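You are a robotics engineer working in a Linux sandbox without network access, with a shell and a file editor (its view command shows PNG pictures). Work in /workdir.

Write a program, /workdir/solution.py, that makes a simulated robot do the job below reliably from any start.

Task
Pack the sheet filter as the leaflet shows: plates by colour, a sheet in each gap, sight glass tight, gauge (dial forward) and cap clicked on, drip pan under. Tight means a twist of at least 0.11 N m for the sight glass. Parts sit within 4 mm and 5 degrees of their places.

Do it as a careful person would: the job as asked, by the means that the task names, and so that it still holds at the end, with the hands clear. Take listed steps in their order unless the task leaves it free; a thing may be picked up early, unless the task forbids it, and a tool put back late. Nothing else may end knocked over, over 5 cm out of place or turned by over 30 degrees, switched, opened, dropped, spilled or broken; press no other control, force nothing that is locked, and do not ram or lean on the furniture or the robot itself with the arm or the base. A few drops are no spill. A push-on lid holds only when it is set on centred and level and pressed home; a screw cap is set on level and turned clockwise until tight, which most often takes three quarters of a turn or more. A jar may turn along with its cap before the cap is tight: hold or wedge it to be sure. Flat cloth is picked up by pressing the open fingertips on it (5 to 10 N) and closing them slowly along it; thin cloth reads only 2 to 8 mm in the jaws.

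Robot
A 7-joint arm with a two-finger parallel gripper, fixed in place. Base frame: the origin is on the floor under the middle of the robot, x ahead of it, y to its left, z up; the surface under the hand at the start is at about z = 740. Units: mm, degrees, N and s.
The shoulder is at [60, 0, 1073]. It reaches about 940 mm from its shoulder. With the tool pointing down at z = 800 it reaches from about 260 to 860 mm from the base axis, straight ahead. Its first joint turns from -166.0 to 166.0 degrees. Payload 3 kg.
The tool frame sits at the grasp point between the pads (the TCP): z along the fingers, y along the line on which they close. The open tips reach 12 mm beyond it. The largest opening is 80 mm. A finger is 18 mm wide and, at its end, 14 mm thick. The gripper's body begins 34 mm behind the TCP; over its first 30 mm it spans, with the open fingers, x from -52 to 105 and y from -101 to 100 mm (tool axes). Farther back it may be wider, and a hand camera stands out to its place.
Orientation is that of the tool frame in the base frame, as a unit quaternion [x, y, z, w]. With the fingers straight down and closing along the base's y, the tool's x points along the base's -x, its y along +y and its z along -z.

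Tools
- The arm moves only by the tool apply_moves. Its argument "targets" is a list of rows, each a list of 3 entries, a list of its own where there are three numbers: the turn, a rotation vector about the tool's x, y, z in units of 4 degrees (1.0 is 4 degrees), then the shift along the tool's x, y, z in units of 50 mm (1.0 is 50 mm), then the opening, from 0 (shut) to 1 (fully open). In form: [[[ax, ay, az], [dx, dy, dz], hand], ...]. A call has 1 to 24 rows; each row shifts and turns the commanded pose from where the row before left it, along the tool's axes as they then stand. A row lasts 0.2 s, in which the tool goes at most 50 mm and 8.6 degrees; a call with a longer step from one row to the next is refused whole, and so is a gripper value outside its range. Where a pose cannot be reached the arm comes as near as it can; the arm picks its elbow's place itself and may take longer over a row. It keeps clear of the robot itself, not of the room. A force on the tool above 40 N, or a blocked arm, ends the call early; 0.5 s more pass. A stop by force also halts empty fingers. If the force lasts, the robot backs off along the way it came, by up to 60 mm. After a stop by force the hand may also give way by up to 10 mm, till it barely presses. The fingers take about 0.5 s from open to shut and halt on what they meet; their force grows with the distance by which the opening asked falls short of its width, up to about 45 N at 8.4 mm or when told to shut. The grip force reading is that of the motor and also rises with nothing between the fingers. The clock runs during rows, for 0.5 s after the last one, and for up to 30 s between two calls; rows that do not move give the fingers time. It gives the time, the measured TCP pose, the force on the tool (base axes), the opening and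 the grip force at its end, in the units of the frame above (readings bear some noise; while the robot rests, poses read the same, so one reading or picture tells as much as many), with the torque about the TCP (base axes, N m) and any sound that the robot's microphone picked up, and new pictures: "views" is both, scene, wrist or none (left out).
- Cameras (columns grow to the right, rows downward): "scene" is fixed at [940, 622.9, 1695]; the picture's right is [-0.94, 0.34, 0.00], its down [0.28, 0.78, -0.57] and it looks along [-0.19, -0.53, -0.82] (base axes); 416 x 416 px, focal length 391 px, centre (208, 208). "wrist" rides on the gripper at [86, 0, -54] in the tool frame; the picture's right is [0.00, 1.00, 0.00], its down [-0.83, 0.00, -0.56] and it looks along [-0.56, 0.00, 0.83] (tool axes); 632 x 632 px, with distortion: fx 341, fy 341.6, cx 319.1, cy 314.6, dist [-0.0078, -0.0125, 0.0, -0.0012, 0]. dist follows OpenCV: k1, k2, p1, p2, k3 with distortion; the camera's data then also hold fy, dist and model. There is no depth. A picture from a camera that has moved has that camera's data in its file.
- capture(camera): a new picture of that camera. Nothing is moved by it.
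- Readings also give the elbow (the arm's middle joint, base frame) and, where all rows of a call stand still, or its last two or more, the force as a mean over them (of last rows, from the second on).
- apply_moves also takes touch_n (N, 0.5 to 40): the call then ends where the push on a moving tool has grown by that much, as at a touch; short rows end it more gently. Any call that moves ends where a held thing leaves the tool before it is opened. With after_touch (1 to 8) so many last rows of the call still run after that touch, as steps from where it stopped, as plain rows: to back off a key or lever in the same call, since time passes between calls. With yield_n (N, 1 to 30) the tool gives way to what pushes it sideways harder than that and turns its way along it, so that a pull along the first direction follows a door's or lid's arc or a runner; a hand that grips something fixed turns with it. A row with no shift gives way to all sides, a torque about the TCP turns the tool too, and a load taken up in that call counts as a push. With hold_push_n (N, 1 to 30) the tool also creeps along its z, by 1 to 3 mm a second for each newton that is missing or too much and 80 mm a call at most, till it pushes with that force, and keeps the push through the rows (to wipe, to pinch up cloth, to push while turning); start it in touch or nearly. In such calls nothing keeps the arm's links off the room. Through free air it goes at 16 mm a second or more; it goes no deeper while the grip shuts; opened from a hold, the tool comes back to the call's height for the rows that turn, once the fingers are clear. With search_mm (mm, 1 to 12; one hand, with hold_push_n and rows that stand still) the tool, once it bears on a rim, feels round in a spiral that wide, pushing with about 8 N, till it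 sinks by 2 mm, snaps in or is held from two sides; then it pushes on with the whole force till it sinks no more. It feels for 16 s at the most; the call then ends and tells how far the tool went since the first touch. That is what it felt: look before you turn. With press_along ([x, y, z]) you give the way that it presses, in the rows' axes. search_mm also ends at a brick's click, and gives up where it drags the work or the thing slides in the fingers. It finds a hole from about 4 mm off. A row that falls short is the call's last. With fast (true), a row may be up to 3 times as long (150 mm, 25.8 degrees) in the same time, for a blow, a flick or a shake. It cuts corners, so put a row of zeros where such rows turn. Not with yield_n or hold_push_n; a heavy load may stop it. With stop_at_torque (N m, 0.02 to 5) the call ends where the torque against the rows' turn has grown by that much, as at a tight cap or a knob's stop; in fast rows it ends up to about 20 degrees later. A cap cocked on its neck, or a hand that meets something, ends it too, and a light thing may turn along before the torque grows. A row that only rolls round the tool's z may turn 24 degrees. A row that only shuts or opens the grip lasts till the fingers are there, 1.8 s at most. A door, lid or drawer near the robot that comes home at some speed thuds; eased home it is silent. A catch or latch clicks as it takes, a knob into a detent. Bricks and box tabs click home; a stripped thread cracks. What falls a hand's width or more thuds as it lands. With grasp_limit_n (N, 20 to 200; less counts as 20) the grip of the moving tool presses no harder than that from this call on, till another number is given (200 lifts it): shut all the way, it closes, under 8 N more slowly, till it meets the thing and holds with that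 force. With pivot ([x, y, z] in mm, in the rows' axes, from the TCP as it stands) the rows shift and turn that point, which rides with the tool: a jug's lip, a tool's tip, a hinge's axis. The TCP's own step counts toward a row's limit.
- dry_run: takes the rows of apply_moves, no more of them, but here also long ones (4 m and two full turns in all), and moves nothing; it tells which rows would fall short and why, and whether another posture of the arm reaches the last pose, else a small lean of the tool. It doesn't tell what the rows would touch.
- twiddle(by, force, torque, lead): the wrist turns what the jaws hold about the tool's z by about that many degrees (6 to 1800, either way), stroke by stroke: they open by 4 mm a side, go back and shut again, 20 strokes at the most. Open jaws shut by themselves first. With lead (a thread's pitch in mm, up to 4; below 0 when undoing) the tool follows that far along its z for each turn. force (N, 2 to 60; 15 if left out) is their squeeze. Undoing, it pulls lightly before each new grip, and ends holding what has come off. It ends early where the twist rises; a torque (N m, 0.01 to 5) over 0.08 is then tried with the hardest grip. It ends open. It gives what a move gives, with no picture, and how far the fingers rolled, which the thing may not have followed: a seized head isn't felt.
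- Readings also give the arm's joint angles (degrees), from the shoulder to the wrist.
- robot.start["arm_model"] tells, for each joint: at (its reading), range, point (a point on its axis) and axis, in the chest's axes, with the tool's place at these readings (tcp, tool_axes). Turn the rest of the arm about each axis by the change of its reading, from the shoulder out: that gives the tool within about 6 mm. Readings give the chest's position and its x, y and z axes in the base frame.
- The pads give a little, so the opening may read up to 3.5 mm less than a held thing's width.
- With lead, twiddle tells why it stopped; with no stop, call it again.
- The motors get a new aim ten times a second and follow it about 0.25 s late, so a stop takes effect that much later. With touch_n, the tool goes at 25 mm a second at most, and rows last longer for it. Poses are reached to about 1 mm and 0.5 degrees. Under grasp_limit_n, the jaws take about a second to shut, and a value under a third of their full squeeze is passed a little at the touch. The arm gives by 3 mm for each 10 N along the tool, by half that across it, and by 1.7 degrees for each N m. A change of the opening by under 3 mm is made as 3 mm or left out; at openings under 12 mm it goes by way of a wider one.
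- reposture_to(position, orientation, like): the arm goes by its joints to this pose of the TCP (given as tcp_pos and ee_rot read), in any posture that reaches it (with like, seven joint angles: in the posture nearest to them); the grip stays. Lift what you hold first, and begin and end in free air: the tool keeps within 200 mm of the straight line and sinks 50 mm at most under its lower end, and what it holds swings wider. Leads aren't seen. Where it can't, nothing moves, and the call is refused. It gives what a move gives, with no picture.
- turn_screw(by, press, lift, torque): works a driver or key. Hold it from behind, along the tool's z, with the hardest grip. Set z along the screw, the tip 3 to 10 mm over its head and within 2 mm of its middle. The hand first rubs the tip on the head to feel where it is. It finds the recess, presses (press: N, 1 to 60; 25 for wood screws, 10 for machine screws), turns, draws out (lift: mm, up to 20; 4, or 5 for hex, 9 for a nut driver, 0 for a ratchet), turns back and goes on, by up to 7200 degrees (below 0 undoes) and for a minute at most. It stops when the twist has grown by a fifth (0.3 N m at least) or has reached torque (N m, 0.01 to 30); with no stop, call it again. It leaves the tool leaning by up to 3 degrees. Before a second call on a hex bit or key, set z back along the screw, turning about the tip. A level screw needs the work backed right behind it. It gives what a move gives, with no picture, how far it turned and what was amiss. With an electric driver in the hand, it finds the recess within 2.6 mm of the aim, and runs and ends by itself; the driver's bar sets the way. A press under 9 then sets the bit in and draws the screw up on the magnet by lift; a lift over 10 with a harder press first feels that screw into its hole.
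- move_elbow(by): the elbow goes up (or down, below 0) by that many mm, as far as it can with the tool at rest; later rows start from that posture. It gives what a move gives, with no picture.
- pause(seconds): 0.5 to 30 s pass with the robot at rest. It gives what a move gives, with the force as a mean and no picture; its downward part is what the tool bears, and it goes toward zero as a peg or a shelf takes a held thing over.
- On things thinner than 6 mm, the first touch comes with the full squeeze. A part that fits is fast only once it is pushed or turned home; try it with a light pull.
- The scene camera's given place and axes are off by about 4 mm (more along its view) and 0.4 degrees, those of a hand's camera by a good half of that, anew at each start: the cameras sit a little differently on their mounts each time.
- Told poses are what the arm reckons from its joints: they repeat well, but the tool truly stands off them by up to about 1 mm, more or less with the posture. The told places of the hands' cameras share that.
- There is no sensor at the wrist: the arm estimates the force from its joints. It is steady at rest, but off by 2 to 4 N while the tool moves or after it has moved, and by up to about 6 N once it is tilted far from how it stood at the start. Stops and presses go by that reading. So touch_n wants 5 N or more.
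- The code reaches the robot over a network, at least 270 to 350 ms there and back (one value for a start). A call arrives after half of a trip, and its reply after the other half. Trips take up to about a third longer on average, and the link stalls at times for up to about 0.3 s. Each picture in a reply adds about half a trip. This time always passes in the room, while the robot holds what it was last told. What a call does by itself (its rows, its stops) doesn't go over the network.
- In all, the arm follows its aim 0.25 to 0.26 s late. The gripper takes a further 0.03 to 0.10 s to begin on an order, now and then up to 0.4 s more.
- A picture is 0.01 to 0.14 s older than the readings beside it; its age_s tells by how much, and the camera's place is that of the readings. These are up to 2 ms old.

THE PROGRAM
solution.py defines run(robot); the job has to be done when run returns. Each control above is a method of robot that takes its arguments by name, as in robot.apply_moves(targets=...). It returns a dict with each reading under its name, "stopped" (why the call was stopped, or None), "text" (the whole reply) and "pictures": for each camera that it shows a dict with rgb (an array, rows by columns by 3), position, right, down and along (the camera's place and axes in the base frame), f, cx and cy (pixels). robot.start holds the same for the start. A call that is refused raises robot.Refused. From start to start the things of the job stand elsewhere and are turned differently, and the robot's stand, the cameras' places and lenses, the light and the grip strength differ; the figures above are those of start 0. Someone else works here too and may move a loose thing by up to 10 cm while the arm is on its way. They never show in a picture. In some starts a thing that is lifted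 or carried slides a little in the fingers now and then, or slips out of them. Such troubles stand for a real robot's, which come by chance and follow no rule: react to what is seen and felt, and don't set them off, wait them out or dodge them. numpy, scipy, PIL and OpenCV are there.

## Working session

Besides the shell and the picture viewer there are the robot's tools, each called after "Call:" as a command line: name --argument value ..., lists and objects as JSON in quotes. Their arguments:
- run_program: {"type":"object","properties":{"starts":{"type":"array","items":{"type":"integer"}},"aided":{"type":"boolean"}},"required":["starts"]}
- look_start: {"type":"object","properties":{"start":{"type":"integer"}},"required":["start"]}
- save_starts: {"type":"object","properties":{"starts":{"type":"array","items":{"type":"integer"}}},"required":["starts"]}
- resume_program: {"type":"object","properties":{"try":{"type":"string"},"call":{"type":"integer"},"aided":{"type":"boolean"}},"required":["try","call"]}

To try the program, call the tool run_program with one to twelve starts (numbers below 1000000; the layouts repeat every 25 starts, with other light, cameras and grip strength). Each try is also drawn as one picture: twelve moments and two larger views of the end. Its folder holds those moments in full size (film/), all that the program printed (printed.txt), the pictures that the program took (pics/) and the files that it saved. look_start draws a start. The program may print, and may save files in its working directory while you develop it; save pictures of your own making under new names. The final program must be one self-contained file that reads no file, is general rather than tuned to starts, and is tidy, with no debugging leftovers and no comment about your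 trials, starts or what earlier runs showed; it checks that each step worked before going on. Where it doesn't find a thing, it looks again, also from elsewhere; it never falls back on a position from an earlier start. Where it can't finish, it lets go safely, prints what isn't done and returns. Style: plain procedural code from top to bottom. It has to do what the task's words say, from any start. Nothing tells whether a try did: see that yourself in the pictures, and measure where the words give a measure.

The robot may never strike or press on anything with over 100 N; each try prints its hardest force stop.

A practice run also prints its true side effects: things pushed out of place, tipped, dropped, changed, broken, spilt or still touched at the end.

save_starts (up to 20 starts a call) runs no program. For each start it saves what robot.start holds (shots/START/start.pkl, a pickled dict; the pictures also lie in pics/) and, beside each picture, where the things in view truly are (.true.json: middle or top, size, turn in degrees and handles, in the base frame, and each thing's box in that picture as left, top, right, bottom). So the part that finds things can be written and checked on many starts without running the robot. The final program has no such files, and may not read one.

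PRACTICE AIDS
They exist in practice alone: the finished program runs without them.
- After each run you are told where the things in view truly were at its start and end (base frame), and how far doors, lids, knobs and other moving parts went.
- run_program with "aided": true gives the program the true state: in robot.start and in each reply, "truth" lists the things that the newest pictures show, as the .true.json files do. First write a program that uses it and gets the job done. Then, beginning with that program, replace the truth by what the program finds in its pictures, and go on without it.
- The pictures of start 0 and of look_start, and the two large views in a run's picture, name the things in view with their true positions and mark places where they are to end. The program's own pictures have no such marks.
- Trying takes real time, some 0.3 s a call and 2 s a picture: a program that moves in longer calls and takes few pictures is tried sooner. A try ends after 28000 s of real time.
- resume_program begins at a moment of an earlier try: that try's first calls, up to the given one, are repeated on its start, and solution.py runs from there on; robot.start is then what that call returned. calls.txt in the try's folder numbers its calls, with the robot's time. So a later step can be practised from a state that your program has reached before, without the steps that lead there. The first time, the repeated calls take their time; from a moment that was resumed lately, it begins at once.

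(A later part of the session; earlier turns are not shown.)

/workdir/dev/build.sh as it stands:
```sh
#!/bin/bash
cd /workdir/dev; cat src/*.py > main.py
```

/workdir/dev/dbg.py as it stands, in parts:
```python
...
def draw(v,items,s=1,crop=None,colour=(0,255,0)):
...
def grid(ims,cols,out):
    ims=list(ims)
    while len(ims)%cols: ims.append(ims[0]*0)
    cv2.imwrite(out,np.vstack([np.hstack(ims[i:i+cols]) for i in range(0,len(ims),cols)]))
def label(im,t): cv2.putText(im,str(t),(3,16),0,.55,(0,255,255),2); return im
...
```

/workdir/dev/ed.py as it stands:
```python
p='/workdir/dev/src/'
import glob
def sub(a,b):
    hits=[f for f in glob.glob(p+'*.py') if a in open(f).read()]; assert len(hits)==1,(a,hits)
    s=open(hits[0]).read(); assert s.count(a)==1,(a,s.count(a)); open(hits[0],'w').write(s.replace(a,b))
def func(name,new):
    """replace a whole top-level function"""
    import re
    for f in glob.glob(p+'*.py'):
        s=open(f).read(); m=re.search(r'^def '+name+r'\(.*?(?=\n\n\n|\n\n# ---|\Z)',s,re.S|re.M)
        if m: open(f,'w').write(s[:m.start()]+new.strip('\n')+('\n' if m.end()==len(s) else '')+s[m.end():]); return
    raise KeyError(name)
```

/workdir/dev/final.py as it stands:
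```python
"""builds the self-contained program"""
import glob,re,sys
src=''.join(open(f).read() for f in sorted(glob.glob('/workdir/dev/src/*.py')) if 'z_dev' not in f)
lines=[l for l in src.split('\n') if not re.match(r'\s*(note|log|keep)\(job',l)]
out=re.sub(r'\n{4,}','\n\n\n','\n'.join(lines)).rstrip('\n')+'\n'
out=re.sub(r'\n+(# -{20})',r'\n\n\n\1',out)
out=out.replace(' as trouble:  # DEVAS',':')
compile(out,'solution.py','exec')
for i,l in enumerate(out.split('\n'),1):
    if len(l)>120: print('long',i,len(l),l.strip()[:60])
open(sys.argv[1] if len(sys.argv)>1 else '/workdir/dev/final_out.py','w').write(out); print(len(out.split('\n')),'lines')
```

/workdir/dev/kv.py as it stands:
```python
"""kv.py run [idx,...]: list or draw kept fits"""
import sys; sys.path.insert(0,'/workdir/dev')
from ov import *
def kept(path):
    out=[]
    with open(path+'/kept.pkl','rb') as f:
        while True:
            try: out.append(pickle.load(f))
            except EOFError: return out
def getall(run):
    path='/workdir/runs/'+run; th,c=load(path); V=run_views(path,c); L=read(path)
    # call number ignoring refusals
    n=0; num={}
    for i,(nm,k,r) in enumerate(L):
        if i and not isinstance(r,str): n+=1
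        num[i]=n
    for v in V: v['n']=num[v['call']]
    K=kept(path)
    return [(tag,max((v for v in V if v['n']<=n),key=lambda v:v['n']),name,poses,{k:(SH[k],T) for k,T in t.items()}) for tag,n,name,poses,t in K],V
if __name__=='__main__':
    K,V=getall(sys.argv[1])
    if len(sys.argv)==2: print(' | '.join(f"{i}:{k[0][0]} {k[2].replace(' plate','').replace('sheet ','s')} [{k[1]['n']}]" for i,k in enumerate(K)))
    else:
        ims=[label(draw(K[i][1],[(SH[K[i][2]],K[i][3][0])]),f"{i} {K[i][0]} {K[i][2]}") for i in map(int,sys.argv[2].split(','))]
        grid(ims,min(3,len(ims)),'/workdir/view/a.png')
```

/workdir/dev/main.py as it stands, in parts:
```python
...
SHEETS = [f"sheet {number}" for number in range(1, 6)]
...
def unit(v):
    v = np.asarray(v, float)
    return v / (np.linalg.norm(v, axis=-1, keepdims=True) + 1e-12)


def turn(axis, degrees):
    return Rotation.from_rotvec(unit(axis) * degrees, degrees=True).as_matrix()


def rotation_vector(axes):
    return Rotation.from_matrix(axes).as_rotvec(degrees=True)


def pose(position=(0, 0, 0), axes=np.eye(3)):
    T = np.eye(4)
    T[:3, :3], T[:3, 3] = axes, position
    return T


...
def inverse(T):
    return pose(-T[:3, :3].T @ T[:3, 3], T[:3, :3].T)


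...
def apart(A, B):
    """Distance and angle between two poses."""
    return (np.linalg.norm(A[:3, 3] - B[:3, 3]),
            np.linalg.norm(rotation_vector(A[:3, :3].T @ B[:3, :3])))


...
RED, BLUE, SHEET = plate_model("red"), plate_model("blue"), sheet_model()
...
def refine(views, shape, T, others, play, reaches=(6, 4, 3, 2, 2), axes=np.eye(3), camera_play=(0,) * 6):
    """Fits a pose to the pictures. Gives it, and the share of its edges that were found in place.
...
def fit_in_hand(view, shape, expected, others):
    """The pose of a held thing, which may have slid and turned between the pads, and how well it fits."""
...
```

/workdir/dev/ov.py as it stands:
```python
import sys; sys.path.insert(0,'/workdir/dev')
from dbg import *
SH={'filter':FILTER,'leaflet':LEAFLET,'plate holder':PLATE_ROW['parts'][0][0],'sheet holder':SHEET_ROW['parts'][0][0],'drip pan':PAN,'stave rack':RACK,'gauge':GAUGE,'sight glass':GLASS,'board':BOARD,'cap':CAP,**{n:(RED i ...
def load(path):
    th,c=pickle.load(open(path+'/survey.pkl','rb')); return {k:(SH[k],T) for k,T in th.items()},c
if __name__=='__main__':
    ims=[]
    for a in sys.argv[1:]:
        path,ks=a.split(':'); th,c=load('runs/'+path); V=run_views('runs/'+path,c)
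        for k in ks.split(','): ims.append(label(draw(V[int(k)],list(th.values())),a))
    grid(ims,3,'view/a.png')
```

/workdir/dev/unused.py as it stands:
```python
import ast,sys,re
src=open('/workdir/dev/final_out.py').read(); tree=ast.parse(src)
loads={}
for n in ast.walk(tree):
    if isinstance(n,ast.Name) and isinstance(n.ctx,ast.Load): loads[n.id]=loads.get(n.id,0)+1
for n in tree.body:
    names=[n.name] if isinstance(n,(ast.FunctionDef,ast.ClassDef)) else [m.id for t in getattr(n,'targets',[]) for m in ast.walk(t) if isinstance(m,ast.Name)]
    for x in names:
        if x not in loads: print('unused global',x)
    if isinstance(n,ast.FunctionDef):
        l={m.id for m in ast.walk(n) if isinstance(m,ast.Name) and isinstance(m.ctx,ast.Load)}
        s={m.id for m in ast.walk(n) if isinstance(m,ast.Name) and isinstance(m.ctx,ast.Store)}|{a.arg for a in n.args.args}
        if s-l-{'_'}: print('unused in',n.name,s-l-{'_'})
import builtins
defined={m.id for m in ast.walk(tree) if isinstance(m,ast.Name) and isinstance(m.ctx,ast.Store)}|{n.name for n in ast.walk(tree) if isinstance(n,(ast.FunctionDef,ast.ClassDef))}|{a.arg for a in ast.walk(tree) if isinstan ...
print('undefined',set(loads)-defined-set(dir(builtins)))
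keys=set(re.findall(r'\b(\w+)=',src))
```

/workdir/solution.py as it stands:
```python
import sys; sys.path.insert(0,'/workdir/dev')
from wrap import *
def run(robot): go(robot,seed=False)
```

View /workdir/view/a.png

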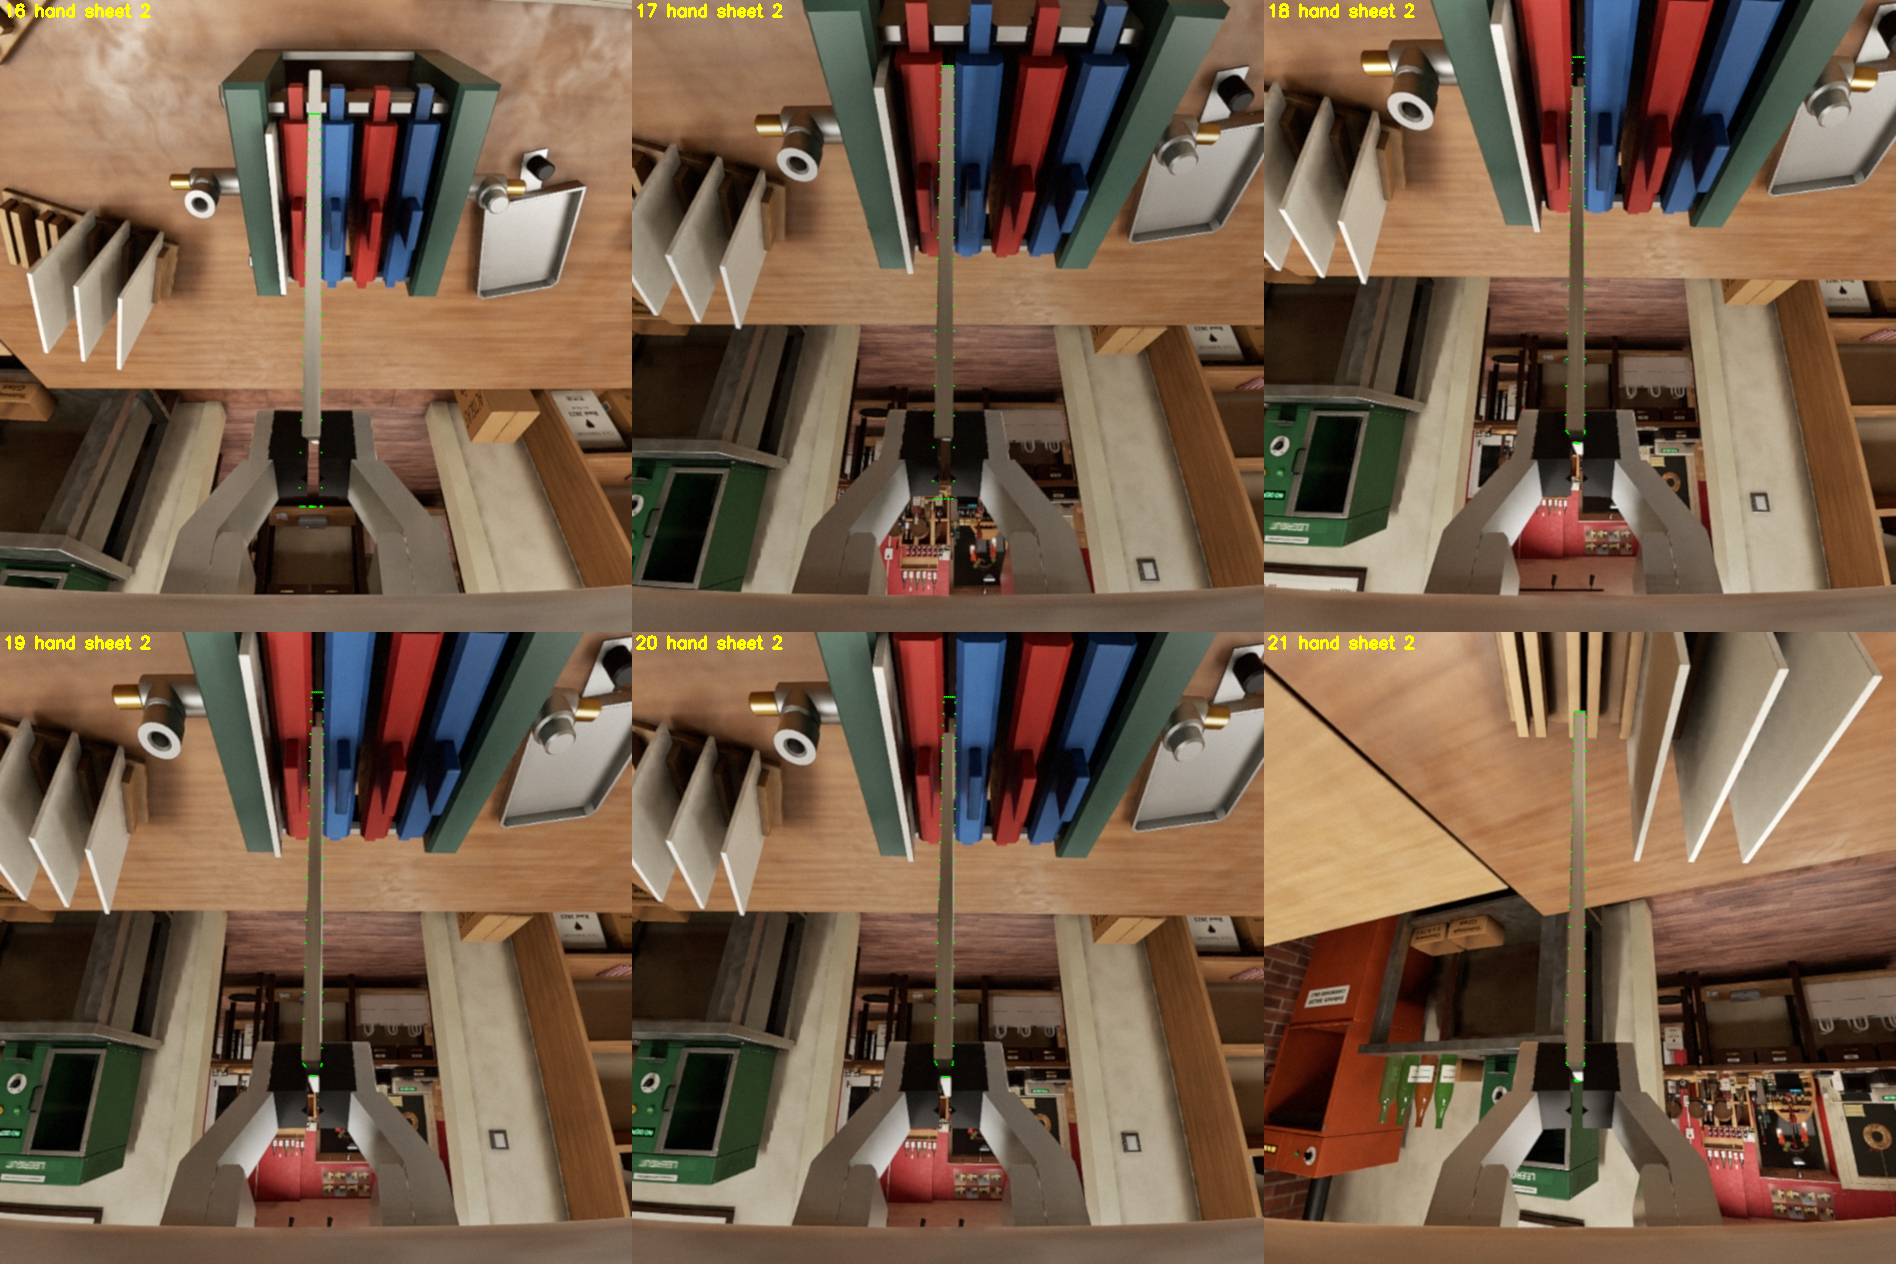

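```bash
cd /workdir; cat > /tmp/f14.py <<'EOF'
import sys; sys.path.insert(0,'/workdir/dev')
import time
from main import *
import kv,main,ov
np.set_printoptions(suppress=True,precision=1,linewidth=200)
def new(view, shape, expected, others):
    tool, best = view["tool"], (-np.inf, 0, expected)
    down = unit(-tool[2, :3] * (1, 0, 1))
    axes, play = tool[:3, :3], (1.5, 0.3, 1.5, 0.3, 2, 0.3)
    for sunk, angle in [(sunk, angle) for sunk in range(0, 25, 3) for angle in (0, -4, 4, -9, 9, -14, 14, -19, 19, -24, 24)]:
        guess = tool @ pose(sunk * down, turn(Y, angle)) @ inverse(tool) @ expected
        T, share = refine([view], shape, guess, others, play, (14, 8, 5, 3, 2), axes)
        merit = share - 0.002 * sum(apart(T, expected)) - 0.08 * bool(sunk or angle)
        if merit > best[0]:
            best = merit, share, T
        if best[0] > 0.85:
            break
    return best[1:]
ims=[]
for run in sys.argv[1:]:
    K,V=kv.getall(run)
    for i,(tag,view,name,poses,things) in enumerate(K):
        if tag=='hand' and name in SHEETS:
            T,exp=poses; others=list(things.values())
            t=time.time(); s1,T1=fit_in_hand(view,SHEET,exp,others); t1=time.time(); s2,T2=new(view,SHEET,exp,others); t2=time.time()
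            f=lambda T:(lambda c:f"{c[:3,3].round(1)} {rotation_vector(c[:3,:3])[1]:.1f}")(inverse(view['tool'])@T@inverse(exp)@view['tool'])
            if max(sum(apart(T1,exp)),sum(apart(T2,exp)))>3:
                print(run,i,f"{s1:.2f}",f(T1),'|',f"{s2:.2f}",f(T2),f"{t1-t:.1f}s {t2-t1:.1f}s")
                if sum(apart(T1,T2))>1.5: ims+=[ov.label(ov.draw(view,[(SHEET,t)]),f"{run} {i} {w}") for t,w in ((T1,'old'),(T2,'new'))]
if ims: ov.grid([im[:,200:430] if isinstance(im,np.ndarray) else im.crop((200,0,430,632)) for im in ims[:16]],8,'/workdir/view/a.png')
EOF
python3 /tmp/f14.py 057_start1166 057_start105 052_start1105 046_start1059 046_start1054 037_start1048 037_start1026 027_start41 2>&1 | tail -40
```

```text
057_start1166 16 0.85 [1.  0.1 3.9] 16.3 | 0.97 [ 3.7  0.  22.3] 24.2 0.9s 1.4s
057_start1166 17 0.91 [1.8 0.  5.6] 8.7 | 0.91 [1.8 0.  5.6] 8.7 0.8s 1.4s
057_start1166 18 0.88 [ 4.5 -0.1 11.1] -1.2 | 0.88 [ 4.5 -0.1 11.1] -1.2 0.8s 1.4s
057_start1166 21 0.88 [-2.7 -0.1  1.1] -1.0 | 0.88 [-2.7 -0.1  1.1] -1.0 0.6s 1.0s
057_start105 22 0.93 [ 5.   0.1 20.8] 15.4 | 0.93 [ 5.   0.1 20.7] 15.3 0.8s 1.4s
057_start105 23 0.90 [-0.2  0.1 -0.3] -1.6 | 0.90 [-0.2  0.1 -0.3] -1.6 0.0s 0.0s
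052_start1105 22 0.86 [ 1.6 -0.  21.8] 15.3 | 0.82 [-0.4 -0.   5.8] 17.5 0.8s 1.5s
046_start1059 22 0.80 [ 5.2 -0.2 15.8] 5.1 | 0.83 [ 3.6 -0.2 20.6] 8.3 0.8s 1.5s
046_start1054 13 0.50 [-1.6 -0.   2.8] 15.7 | 0.23 [0.6 0.  0.4] -0.5 0.9s 1.5s
046_start1054 14 0.47 [0.7 0.  0.2] -0.8 | 0.62 [ 5.  -0.2  7.8] -9.6 0.9s 1.5s
037_start1048 19 0.89 [ 3.2 -0.5 18.5] 14.9 | 0.89 [ 3.2 -0.5 18.5] 14.9 0.9s 1.7s
037_start1048 20 0.99 [-1.7 -0.2  1. ] -0.3 | 0.99 [-1.7 -0.2  1. ] -0.3 0.0s 0.0s
037_start1026 25 0.51 [ 2.2  0.4 14.9] -16.1 | 0.59 [ 5.   0.5 21.3] -19.2 0.9s 1.6s
037_start1026 26 0.39 [-0.7  0.3 -0.5] 1.3 | 0.68 [-3.9 -0.5 22.8] -23.3 0.9s 1.7s
037_start1026 28 0.49 [-1.6  0.3 12.2] 5.7 | 0.49 [-1.6  0.3 12.2] 5.7 1.0s 1.6s
037_start1026 29 0.85 [-2.1 -0.9  2.1] 8.9 | 0.85 [-2.1 -0.9  2.1] 8.9 0.9s 1.7s
037_start1026 31 0.43 [-0.1 -0.1 -0. ] -0.1 | 0.75 [-2.5 -0.4 -1.9] -16.6 0.6s 1.0s
037_start1026 32 0.69 [-2.3 -0.2 -1.4] -13.5 | 0.74 [-2.5 -0.3 -1.8] -17.0 0.6s 1.1s
027_start41 13 0.91 [0.6 0.6 4.9] 9.5 | 0.91 [0.6 0.6 4.9] 9.5 0.8s 1.4s
027_start41 15 0.84 [-0.6  0.1 -2.6] -5.2 | 0.84 [-0.6  0.1 -2.6] -5.2 0.8s 1.4s
027_start41 27 0.83 [-0.1  0.4  5.3] 12.3 | 0.83 [-0.1  0.4  5.3] 12.3 0.9s 1.5s
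```

```bash
cd /workdir; ls; cat /tmp/f14.py; grep -n "def fit_in_hand" -A60 dev/src/j_handling.py
```

```text
dev
pics
runs
shots
solution.py
start0
view
import sys; sys.path.insert(0,'/workdir/dev')
import time
from main import *
import kv,main,ov
np.set_printoptions(suppress=True,precision=1,linewidth=200)
def new(view, shape, expected, others):
    tool, best = view["tool"], (-np.inf, 0, expected)
    down = unit(-tool[2, :3] * (1, 0, 1))
    axes, play = tool[:3, :3], (1.5, 0.3, 1.5, 0.3, 2, 0.3)
    for sunk, angle in [(sunk, angle) for sunk in range(0, 25, 3) for angle in (0, -4, 4, -9, 9, -14, 14, -19, 19, -24, 24)]:
        guess = tool @ pose(sunk * down, turn(Y, angle)) @ inverse(tool) @ expected
        T, share = refine([view], shape, guess, others, play, (14, 8, 5, 3, 2), axes)
        merit = share - 0.002 * sum(apart(T, expected)) - 0.08 * bool(sunk or angle)
        if merit > best[0]:
            best = merit, share, T
        if best[0] > 0.85:
            break
    return best[1:]
ims=[]
for run in sys.argv[1:]:
    K,V=kv.getall(run)
    for i,(tag,view,name,poses,things) in enumerate(K):
        if tag=='hand' and name in SHEETS:
            T,exp=poses; others=list(things.values())
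            t=time.time(); s1,T1=fit_in_hand(view,SHEET,exp,others); t1=time.time(); s2,T2=new(view,SHEET,exp,others); t2=time.time()
            f=lambda T:(lambda c:f"{c[:3,3].round(1)} {rotation_vector(c[:3,:3])[1]:.1f}")(inverse(view['tool'])@T@inverse(exp)@view['tool'])
            if max(sum(apart(T1,exp)),sum(apart(T2,exp)))>3:
                print(run,i,f"{s1:.2f}",f(T1),'|',f"{s2:.2f}",f(T2),f"{t1-t:.1f}s {t2-t1:.1f}s")
                if sum(apart(T1,T2))>1.5: ims+=[ov.label(ov.draw(view,[(SHEET,t)]),f"{run} {i} {w}") for t,w in ((T1,'old'),(T2,'new'))]
if ims: ov.grid([im[:,200:430] if isinstance(im,np.ndarray) else im.crop((200,0,430,632)) for im in ims[:16]],8,'/workdir/view/a.png')
93:def fit_in_hand(view, shape, expected, others):
94-    """The pose of a held thing, which may have slid and turned between the pads, and how well it fits."""
95-    tool, best = view["tool"], (-np.inf, 0, expected)
96-    down, closing, dial = unit(-tool[2, :3] * (1, 0, 1)), tool[:3, 1], expected[:3, 1]
97-    axes, play = tool[:3, :3], (1.5, 0.3, 1.5, 0.3, 2, 0.3)
98-    if shape is GAUGE and abs(dial @ closing) < 0.5:
99-        axes, play = np.c_[np.cross(closing, dial), closing, dial], (1.5, 0.3, 1, 0.3, 0.5, 3)
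100-    for sunk, angle in [(sunk, angle) for sunk in range(0, 22, 3) for angle in (0, -4, 4, -9, 9, -15, 15)]:
101-        guess = tool @ pose(sunk * down, turn(Y, angle)) @ inverse(tool) @ expected
102-        T, share = refine([view], shape, guess, others, play, (14, 8, 5, 3, 2), axes)
103-        merit = share - 0.003 * sum(apart(T, expected)) - 0.08 * bool(sunk or angle)
104-        if merit > best[0]:
105-            best = merit, share, T
106-        if best[0] > 0.85:
107-            break
108-    return best[1:]
109-
110-
111-def look_in_hand(job):
112-    """Sees how the thing sits between the fingers, in case it has slid."""
113-    check_hold(job)
114-    view, held = take_picture(job), job["held"]
115-    share, T = fit_in_hand(view, held["shape"], view["tool"] @ held["pose"], list(job["things"].values()))
116-    log(job, f"in hand {held['name']} {share:.2f} {(c := inverse(view['tool']) @ T @ inverse(held['pose']))[:3, 3].round(1)} {rotation_vector(c[:3, :3]).round(1)}")
117-    keep(job, "hand", view, held["name"], T, view["tool"] @ held["pose"])
118-    if share > 0.3:
119-        held["pose"] = inverse(view["tool"]) @ T
120-
121-
122-def release(job):
123-    """Eases off, opens the fingers a little and draws the hand back."""
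124-    held, job["held"] = job["held"], None
125-    job["things"][held["name"]] = held["shape"], tool_pose(job) @ held["pose"]
126-    slide(job, raised(job["aim"], np.clip((tool_pose(job) - job["aim"])[2, 3], 0, 1.5)))
127-    set_opening(job, held["thickness"] + held["shape"]["release"])
128-    go_out(job, held["aside"])
129-
130-
131-def set_down(job, goal, nudges=((0, 0),), slack=9, ledge=TABLE):
132-    """Lowers the held thing to a pose, or till the fingertips are at the height of a ledge. If it meets something on
133-    the way, lifts it and tries again a little aside."""
134-    for x, y in nudges:
135-        look_in_hand(job)
136-        aim, lift = goal @ flat(x, y, 0), job["held"]["shape"]["lift"]
137-        slide(job, carrying(job, aim, lift))
138-        slide(job, carrying(job, aim, lift - 8))
139-        tips = carry(carrying(job, aim), box(-9, 9, 0, 0, 12, 12))[:, 2].min()
140-        left = feel_to(job, carrying(job, aim, max(-1.5, ledge - tips)))
141-        check_hold(job)
142-        log(job, f"set down left {left:.1f} over {height_over(job, goal):.1f}")
143-        if left < slack:
144-            return
145-        slide(job, carrying(job, aim, lift))
146-    raise Trouble(f"the {job['held']['name']} doesn't go down")
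147-
148-
149-def let_go(job):
150-    """Frees the hand after trouble. A thing that is still held is put back where it came from."""
151-    held = job["held"]
152-    if held and has_hold(job, held["thickness"]):
153-        home = job["homes"].get(held["name"], held["origin"])
```

```bash
cd /workdir; sed -i 's/for angle in (0, -4, 4, -9, 9, -14, 14, -19, 19, -24, 24)/for angle in (0, -4, 4, -9, 9, -15, 15, -20, 20, -24, 24)/; s/share - 0.002 \* sum/share - 0.0025 * sum/' /tmp/f14.py; time python3 /tmp/f14.py 057_start1166 057_start105 052_start1105 046_start1059 046_start1054 037_start1048 037_start1026 027_start41
```

```text
057_start1166 16 0.85 [1.  0.1 3.9] 16.3 | 0.97 [ 3.7  0.  22.3] 24.2 0.9s 1.5s
057_start1166 17 0.91 [1.8 0.  5.6] 8.7 | 0.91 [1.8 0.  5.6] 8.7 0.8s 1.5s
057_start1166 18 0.88 [ 4.5 -0.1 11.1] -1.2 | 0.88 [ 4.5 -0.1 11.1] -1.2 0.8s 1.5s
057_start1166 21 0.88 [-2.7 -0.1  1.1] -1.0 | 0.88 [-2.7 -0.1  1.1] -1.0 0.6s 1.1s
057_start105 22 0.93 [ 5.   0.1 20.8] 15.4 | 0.93 [ 5.   0.1 20.8] 15.4 1.0s 1.7s
057_start105 23 0.90 [-0.2  0.1 -0.3] -1.6 | 0.90 [-0.2  0.1 -0.3] -1.6 0.0s 0.0s
052_start1105 22 0.86 [ 1.6 -0.  21.8] 15.3 | 0.86 [ 1.6 -0.  21.8] 15.3 1.0s 1.8s
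046_start1059 22 0.80 [ 5.2 -0.2 15.8] 5.1 | 0.83 [ 3.6 -0.2 20.6] 8.3 1.1s 1.8s
046_start1054 13 0.50 [-1.6 -0.   2.8] 15.7 | 0.50 [-1.6 -0.   2.8] 15.7 1.0s 1.8s
046_start1054 14 0.47 [0.7 0.  0.2] -0.8 | 0.62 [ 5.  -0.2  7.8] -9.6 1.0s 1.8s
037_start1048 19 0.89 [ 3.2 -0.5 18.5] 14.9 | 0.89 [ 3.2 -0.5 18.5] 14.9 1.0s 1.7s
037_start1048 20 0.99 [-1.7 -0.2  1. ] -0.3 | 0.99 [-1.7 -0.2  1. ] -0.3 0.0s 0.0s
037_start1026 25 0.51 [ 2.2  0.4 14.9] -16.1 | 0.60 [ 5.2  0.5 21. ] -19.2 0.9s 1.7s
037_start1026 26 0.39 [-0.7  0.3 -0.5] 1.3 | 0.68 [-3.9 -0.5 22.8] -23.3 0.9s 1.7s
037_start1026 28 0.49 [-1.6  0.3 12.2] 5.7 | 0.49 [-1.6  0.3 12.2] 5.7 1.1s 1.8s
037_start1026 29 0.85 [-2.1 -0.9  2.1] 8.9 | 0.85 [-2.1 -0.9  2.1] 8.9 1.0s 1.7s
037_start1026 31 0.43 [-0.1 -0.1 -0. ] -0.1 | 0.74 [-2.6 -0.4 -2. ] -17.8 0.6s 1.0s
037_start1026 32 0.69 [-2.3 -0.2 -1.4] -13.5 | 0.75 [-2.5 -0.3 -1.9] -18.0 0.6s 1.0s
027_start41 13 0.91 [0.6 0.6 4.9] 9.5 | 0.91 [0.6 0.6 4.9] 9.5 0.9s 1.5s
027_start41 15 0.84 [-0.6  0.1 -2.6] -5.2 | 0.84 [-0.6  0.1 -2.6] -5.2 0.9s 1.5s
027_start41 27 0.83 [-0.1  0.4  5.3] 12.3 | 0.83 [-0.1  0.4  5.3] 12.3 0.9s 1.6s
real	1m37.533s
user	1m35.078s
sys	0m1.695s
```

View /workdir/view/a.png

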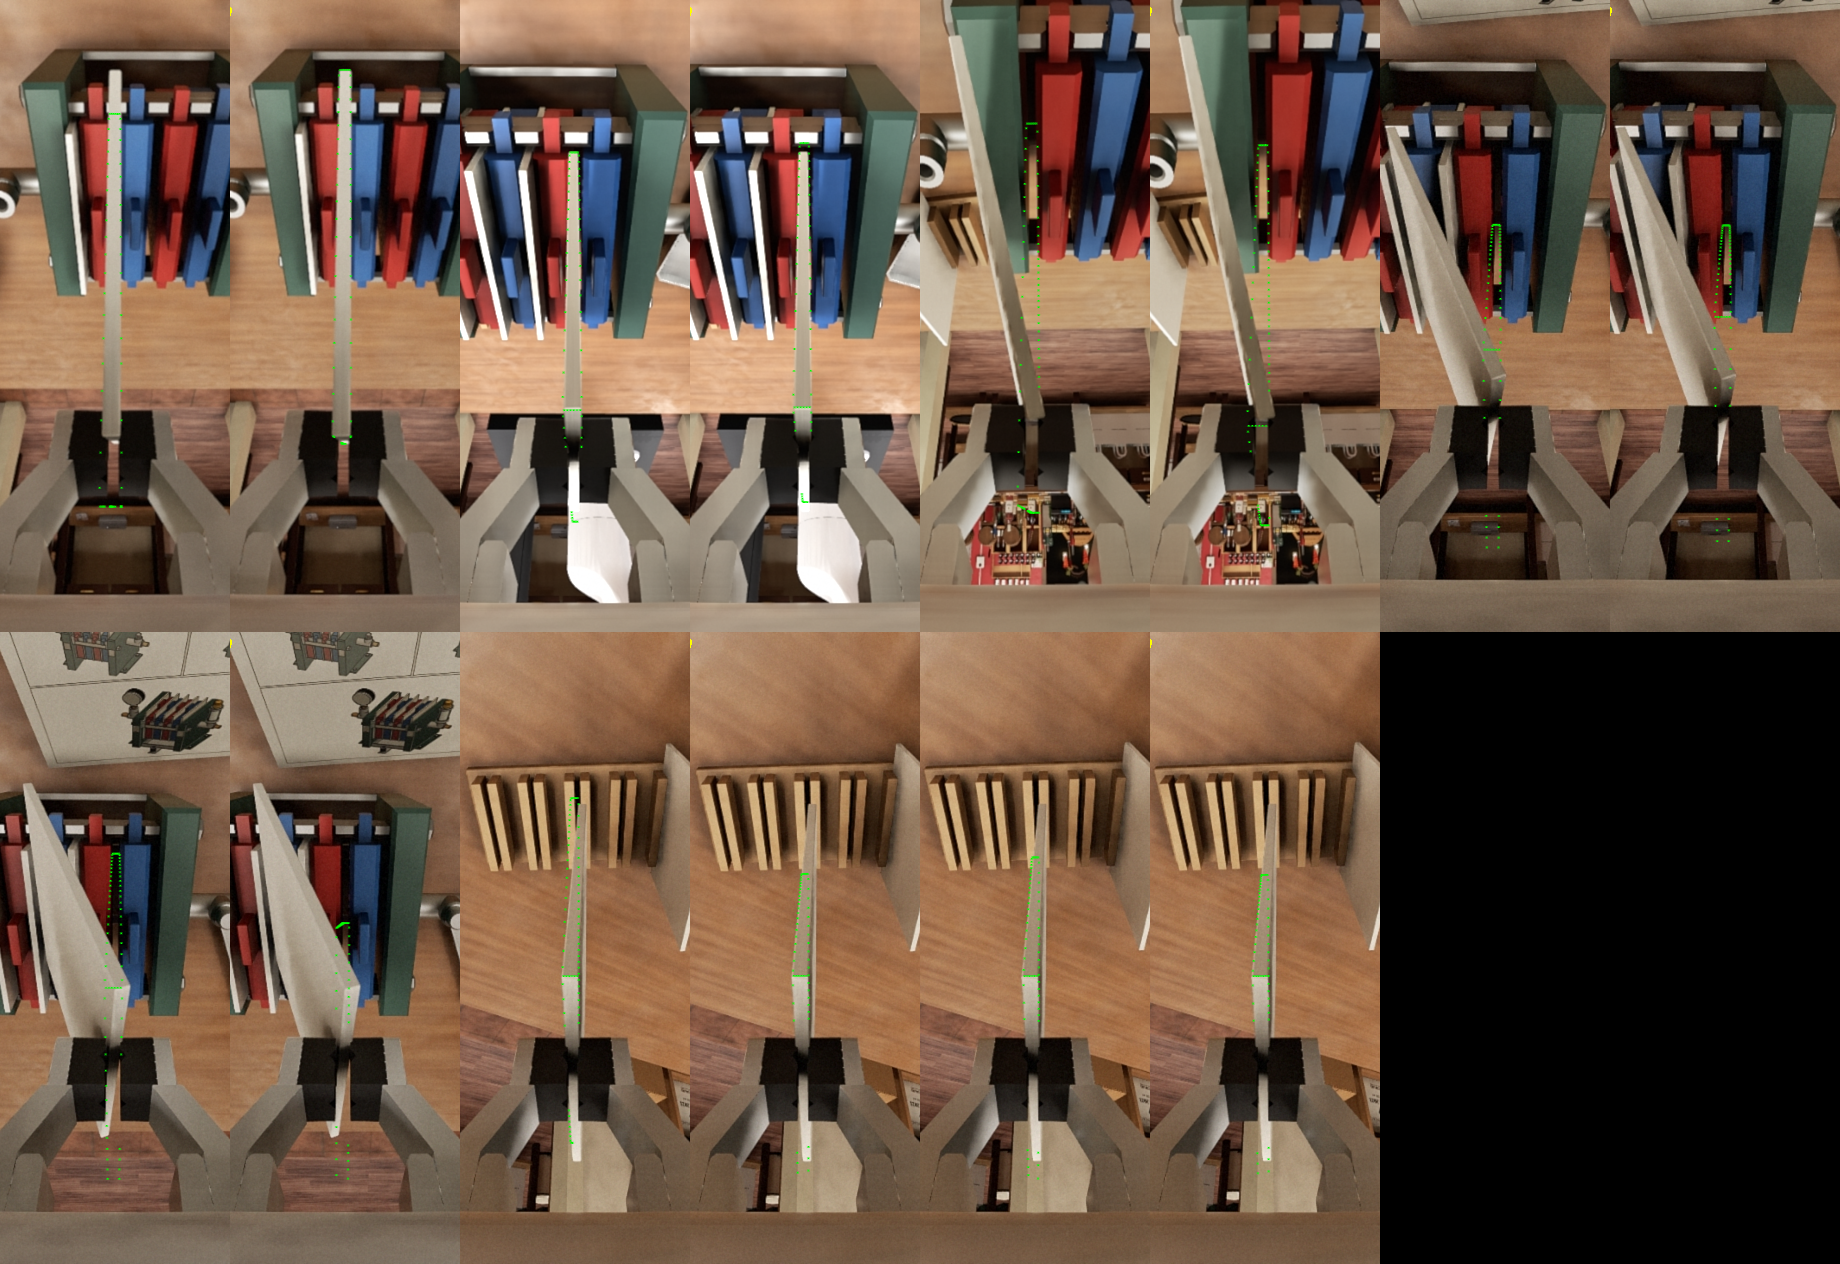

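```bash
cd /workdir; python3 - <<'E'
import sys; sys.path.insert(0,'/workdir/dev')
from ed import *
sub("""    for sunk, angle in [(sunk, angle) for sunk in range(0, 22, 3) for angle in (0, -4, 4, -9, 9, -15, 15)]:
""","""    angles = 0, -4, 4, -9, 9, -15, 15, -20, 20, -24, 24
    for sunk, angle in [(sunk, angle) for sunk in range(0, 25, 3) for angle in angles]:
""")
sub("merit = share - 0.003 * sum(apart(T, expected)) - 0.08 * bool(sunk or angle)","merit = share - 0.0025 * sum(apart(T, expected)) - 0.08 * bool(sunk or angle)")
E
sh dev/build.sh; python3 dev/final.py; python3 dev/unused.py; grep -n "def fit_in_hand" -A18 dev/final_out.py; wc dev/final_out.py
```

```text
1783 lines
undefined {'suppress', 'cv2', 'np', 'ConvexHull', 'Rotation'}
1337:def fit_in_hand(view, shape, expected, others):
1338-    """The pose of a held thing, which may have slid and turned between the pads, and how well it fits."""
1339-    tool, best = view["tool"], (-np.inf, 0, expected)
1340-    down, closing, dial = unit(-tool[2, :3] * (1, 0, 1)), tool[:3, 1], expected[:3, 1]
1341-    axes, play = tool[:3, :3], (1.5, 0.3, 1.5, 0.3, 2, 0.3)
1342-    if shape is GAUGE and abs(dial @ closing) < 0.5:
1343-        axes, play = np.c_[np.cross(closing, dial), closing, dial], (1.5, 0.3, 1, 0.3, 0.5, 3)
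1344-    angles = 0, -4, 4, -9, 9, -15, 15, -20, 20, -24, 24
1345-    for sunk, angle in [(sunk, angle) for sunk in range(0, 25, 3) for angle in angles]:
1346-        guess = tool @ pose(sunk * down, turn(Y, angle)) @ inverse(tool) @ expected
1347-        T, share = refine([view], shape, guess, others, play, (14, 8, 5, 3, 2), axes)
1348-        merit = share - 0.0025 * sum(apart(T, expected)) - 0.08 * bool(sunk or angle)
1349-        if merit > best[0]:
1350-            best = merit, share, T
1351-        if best[0] > 0.85:
1352-            break
1353-    return best[1:]
1354-
1355-
 1782 11952 90145 dev/final_out.py
```

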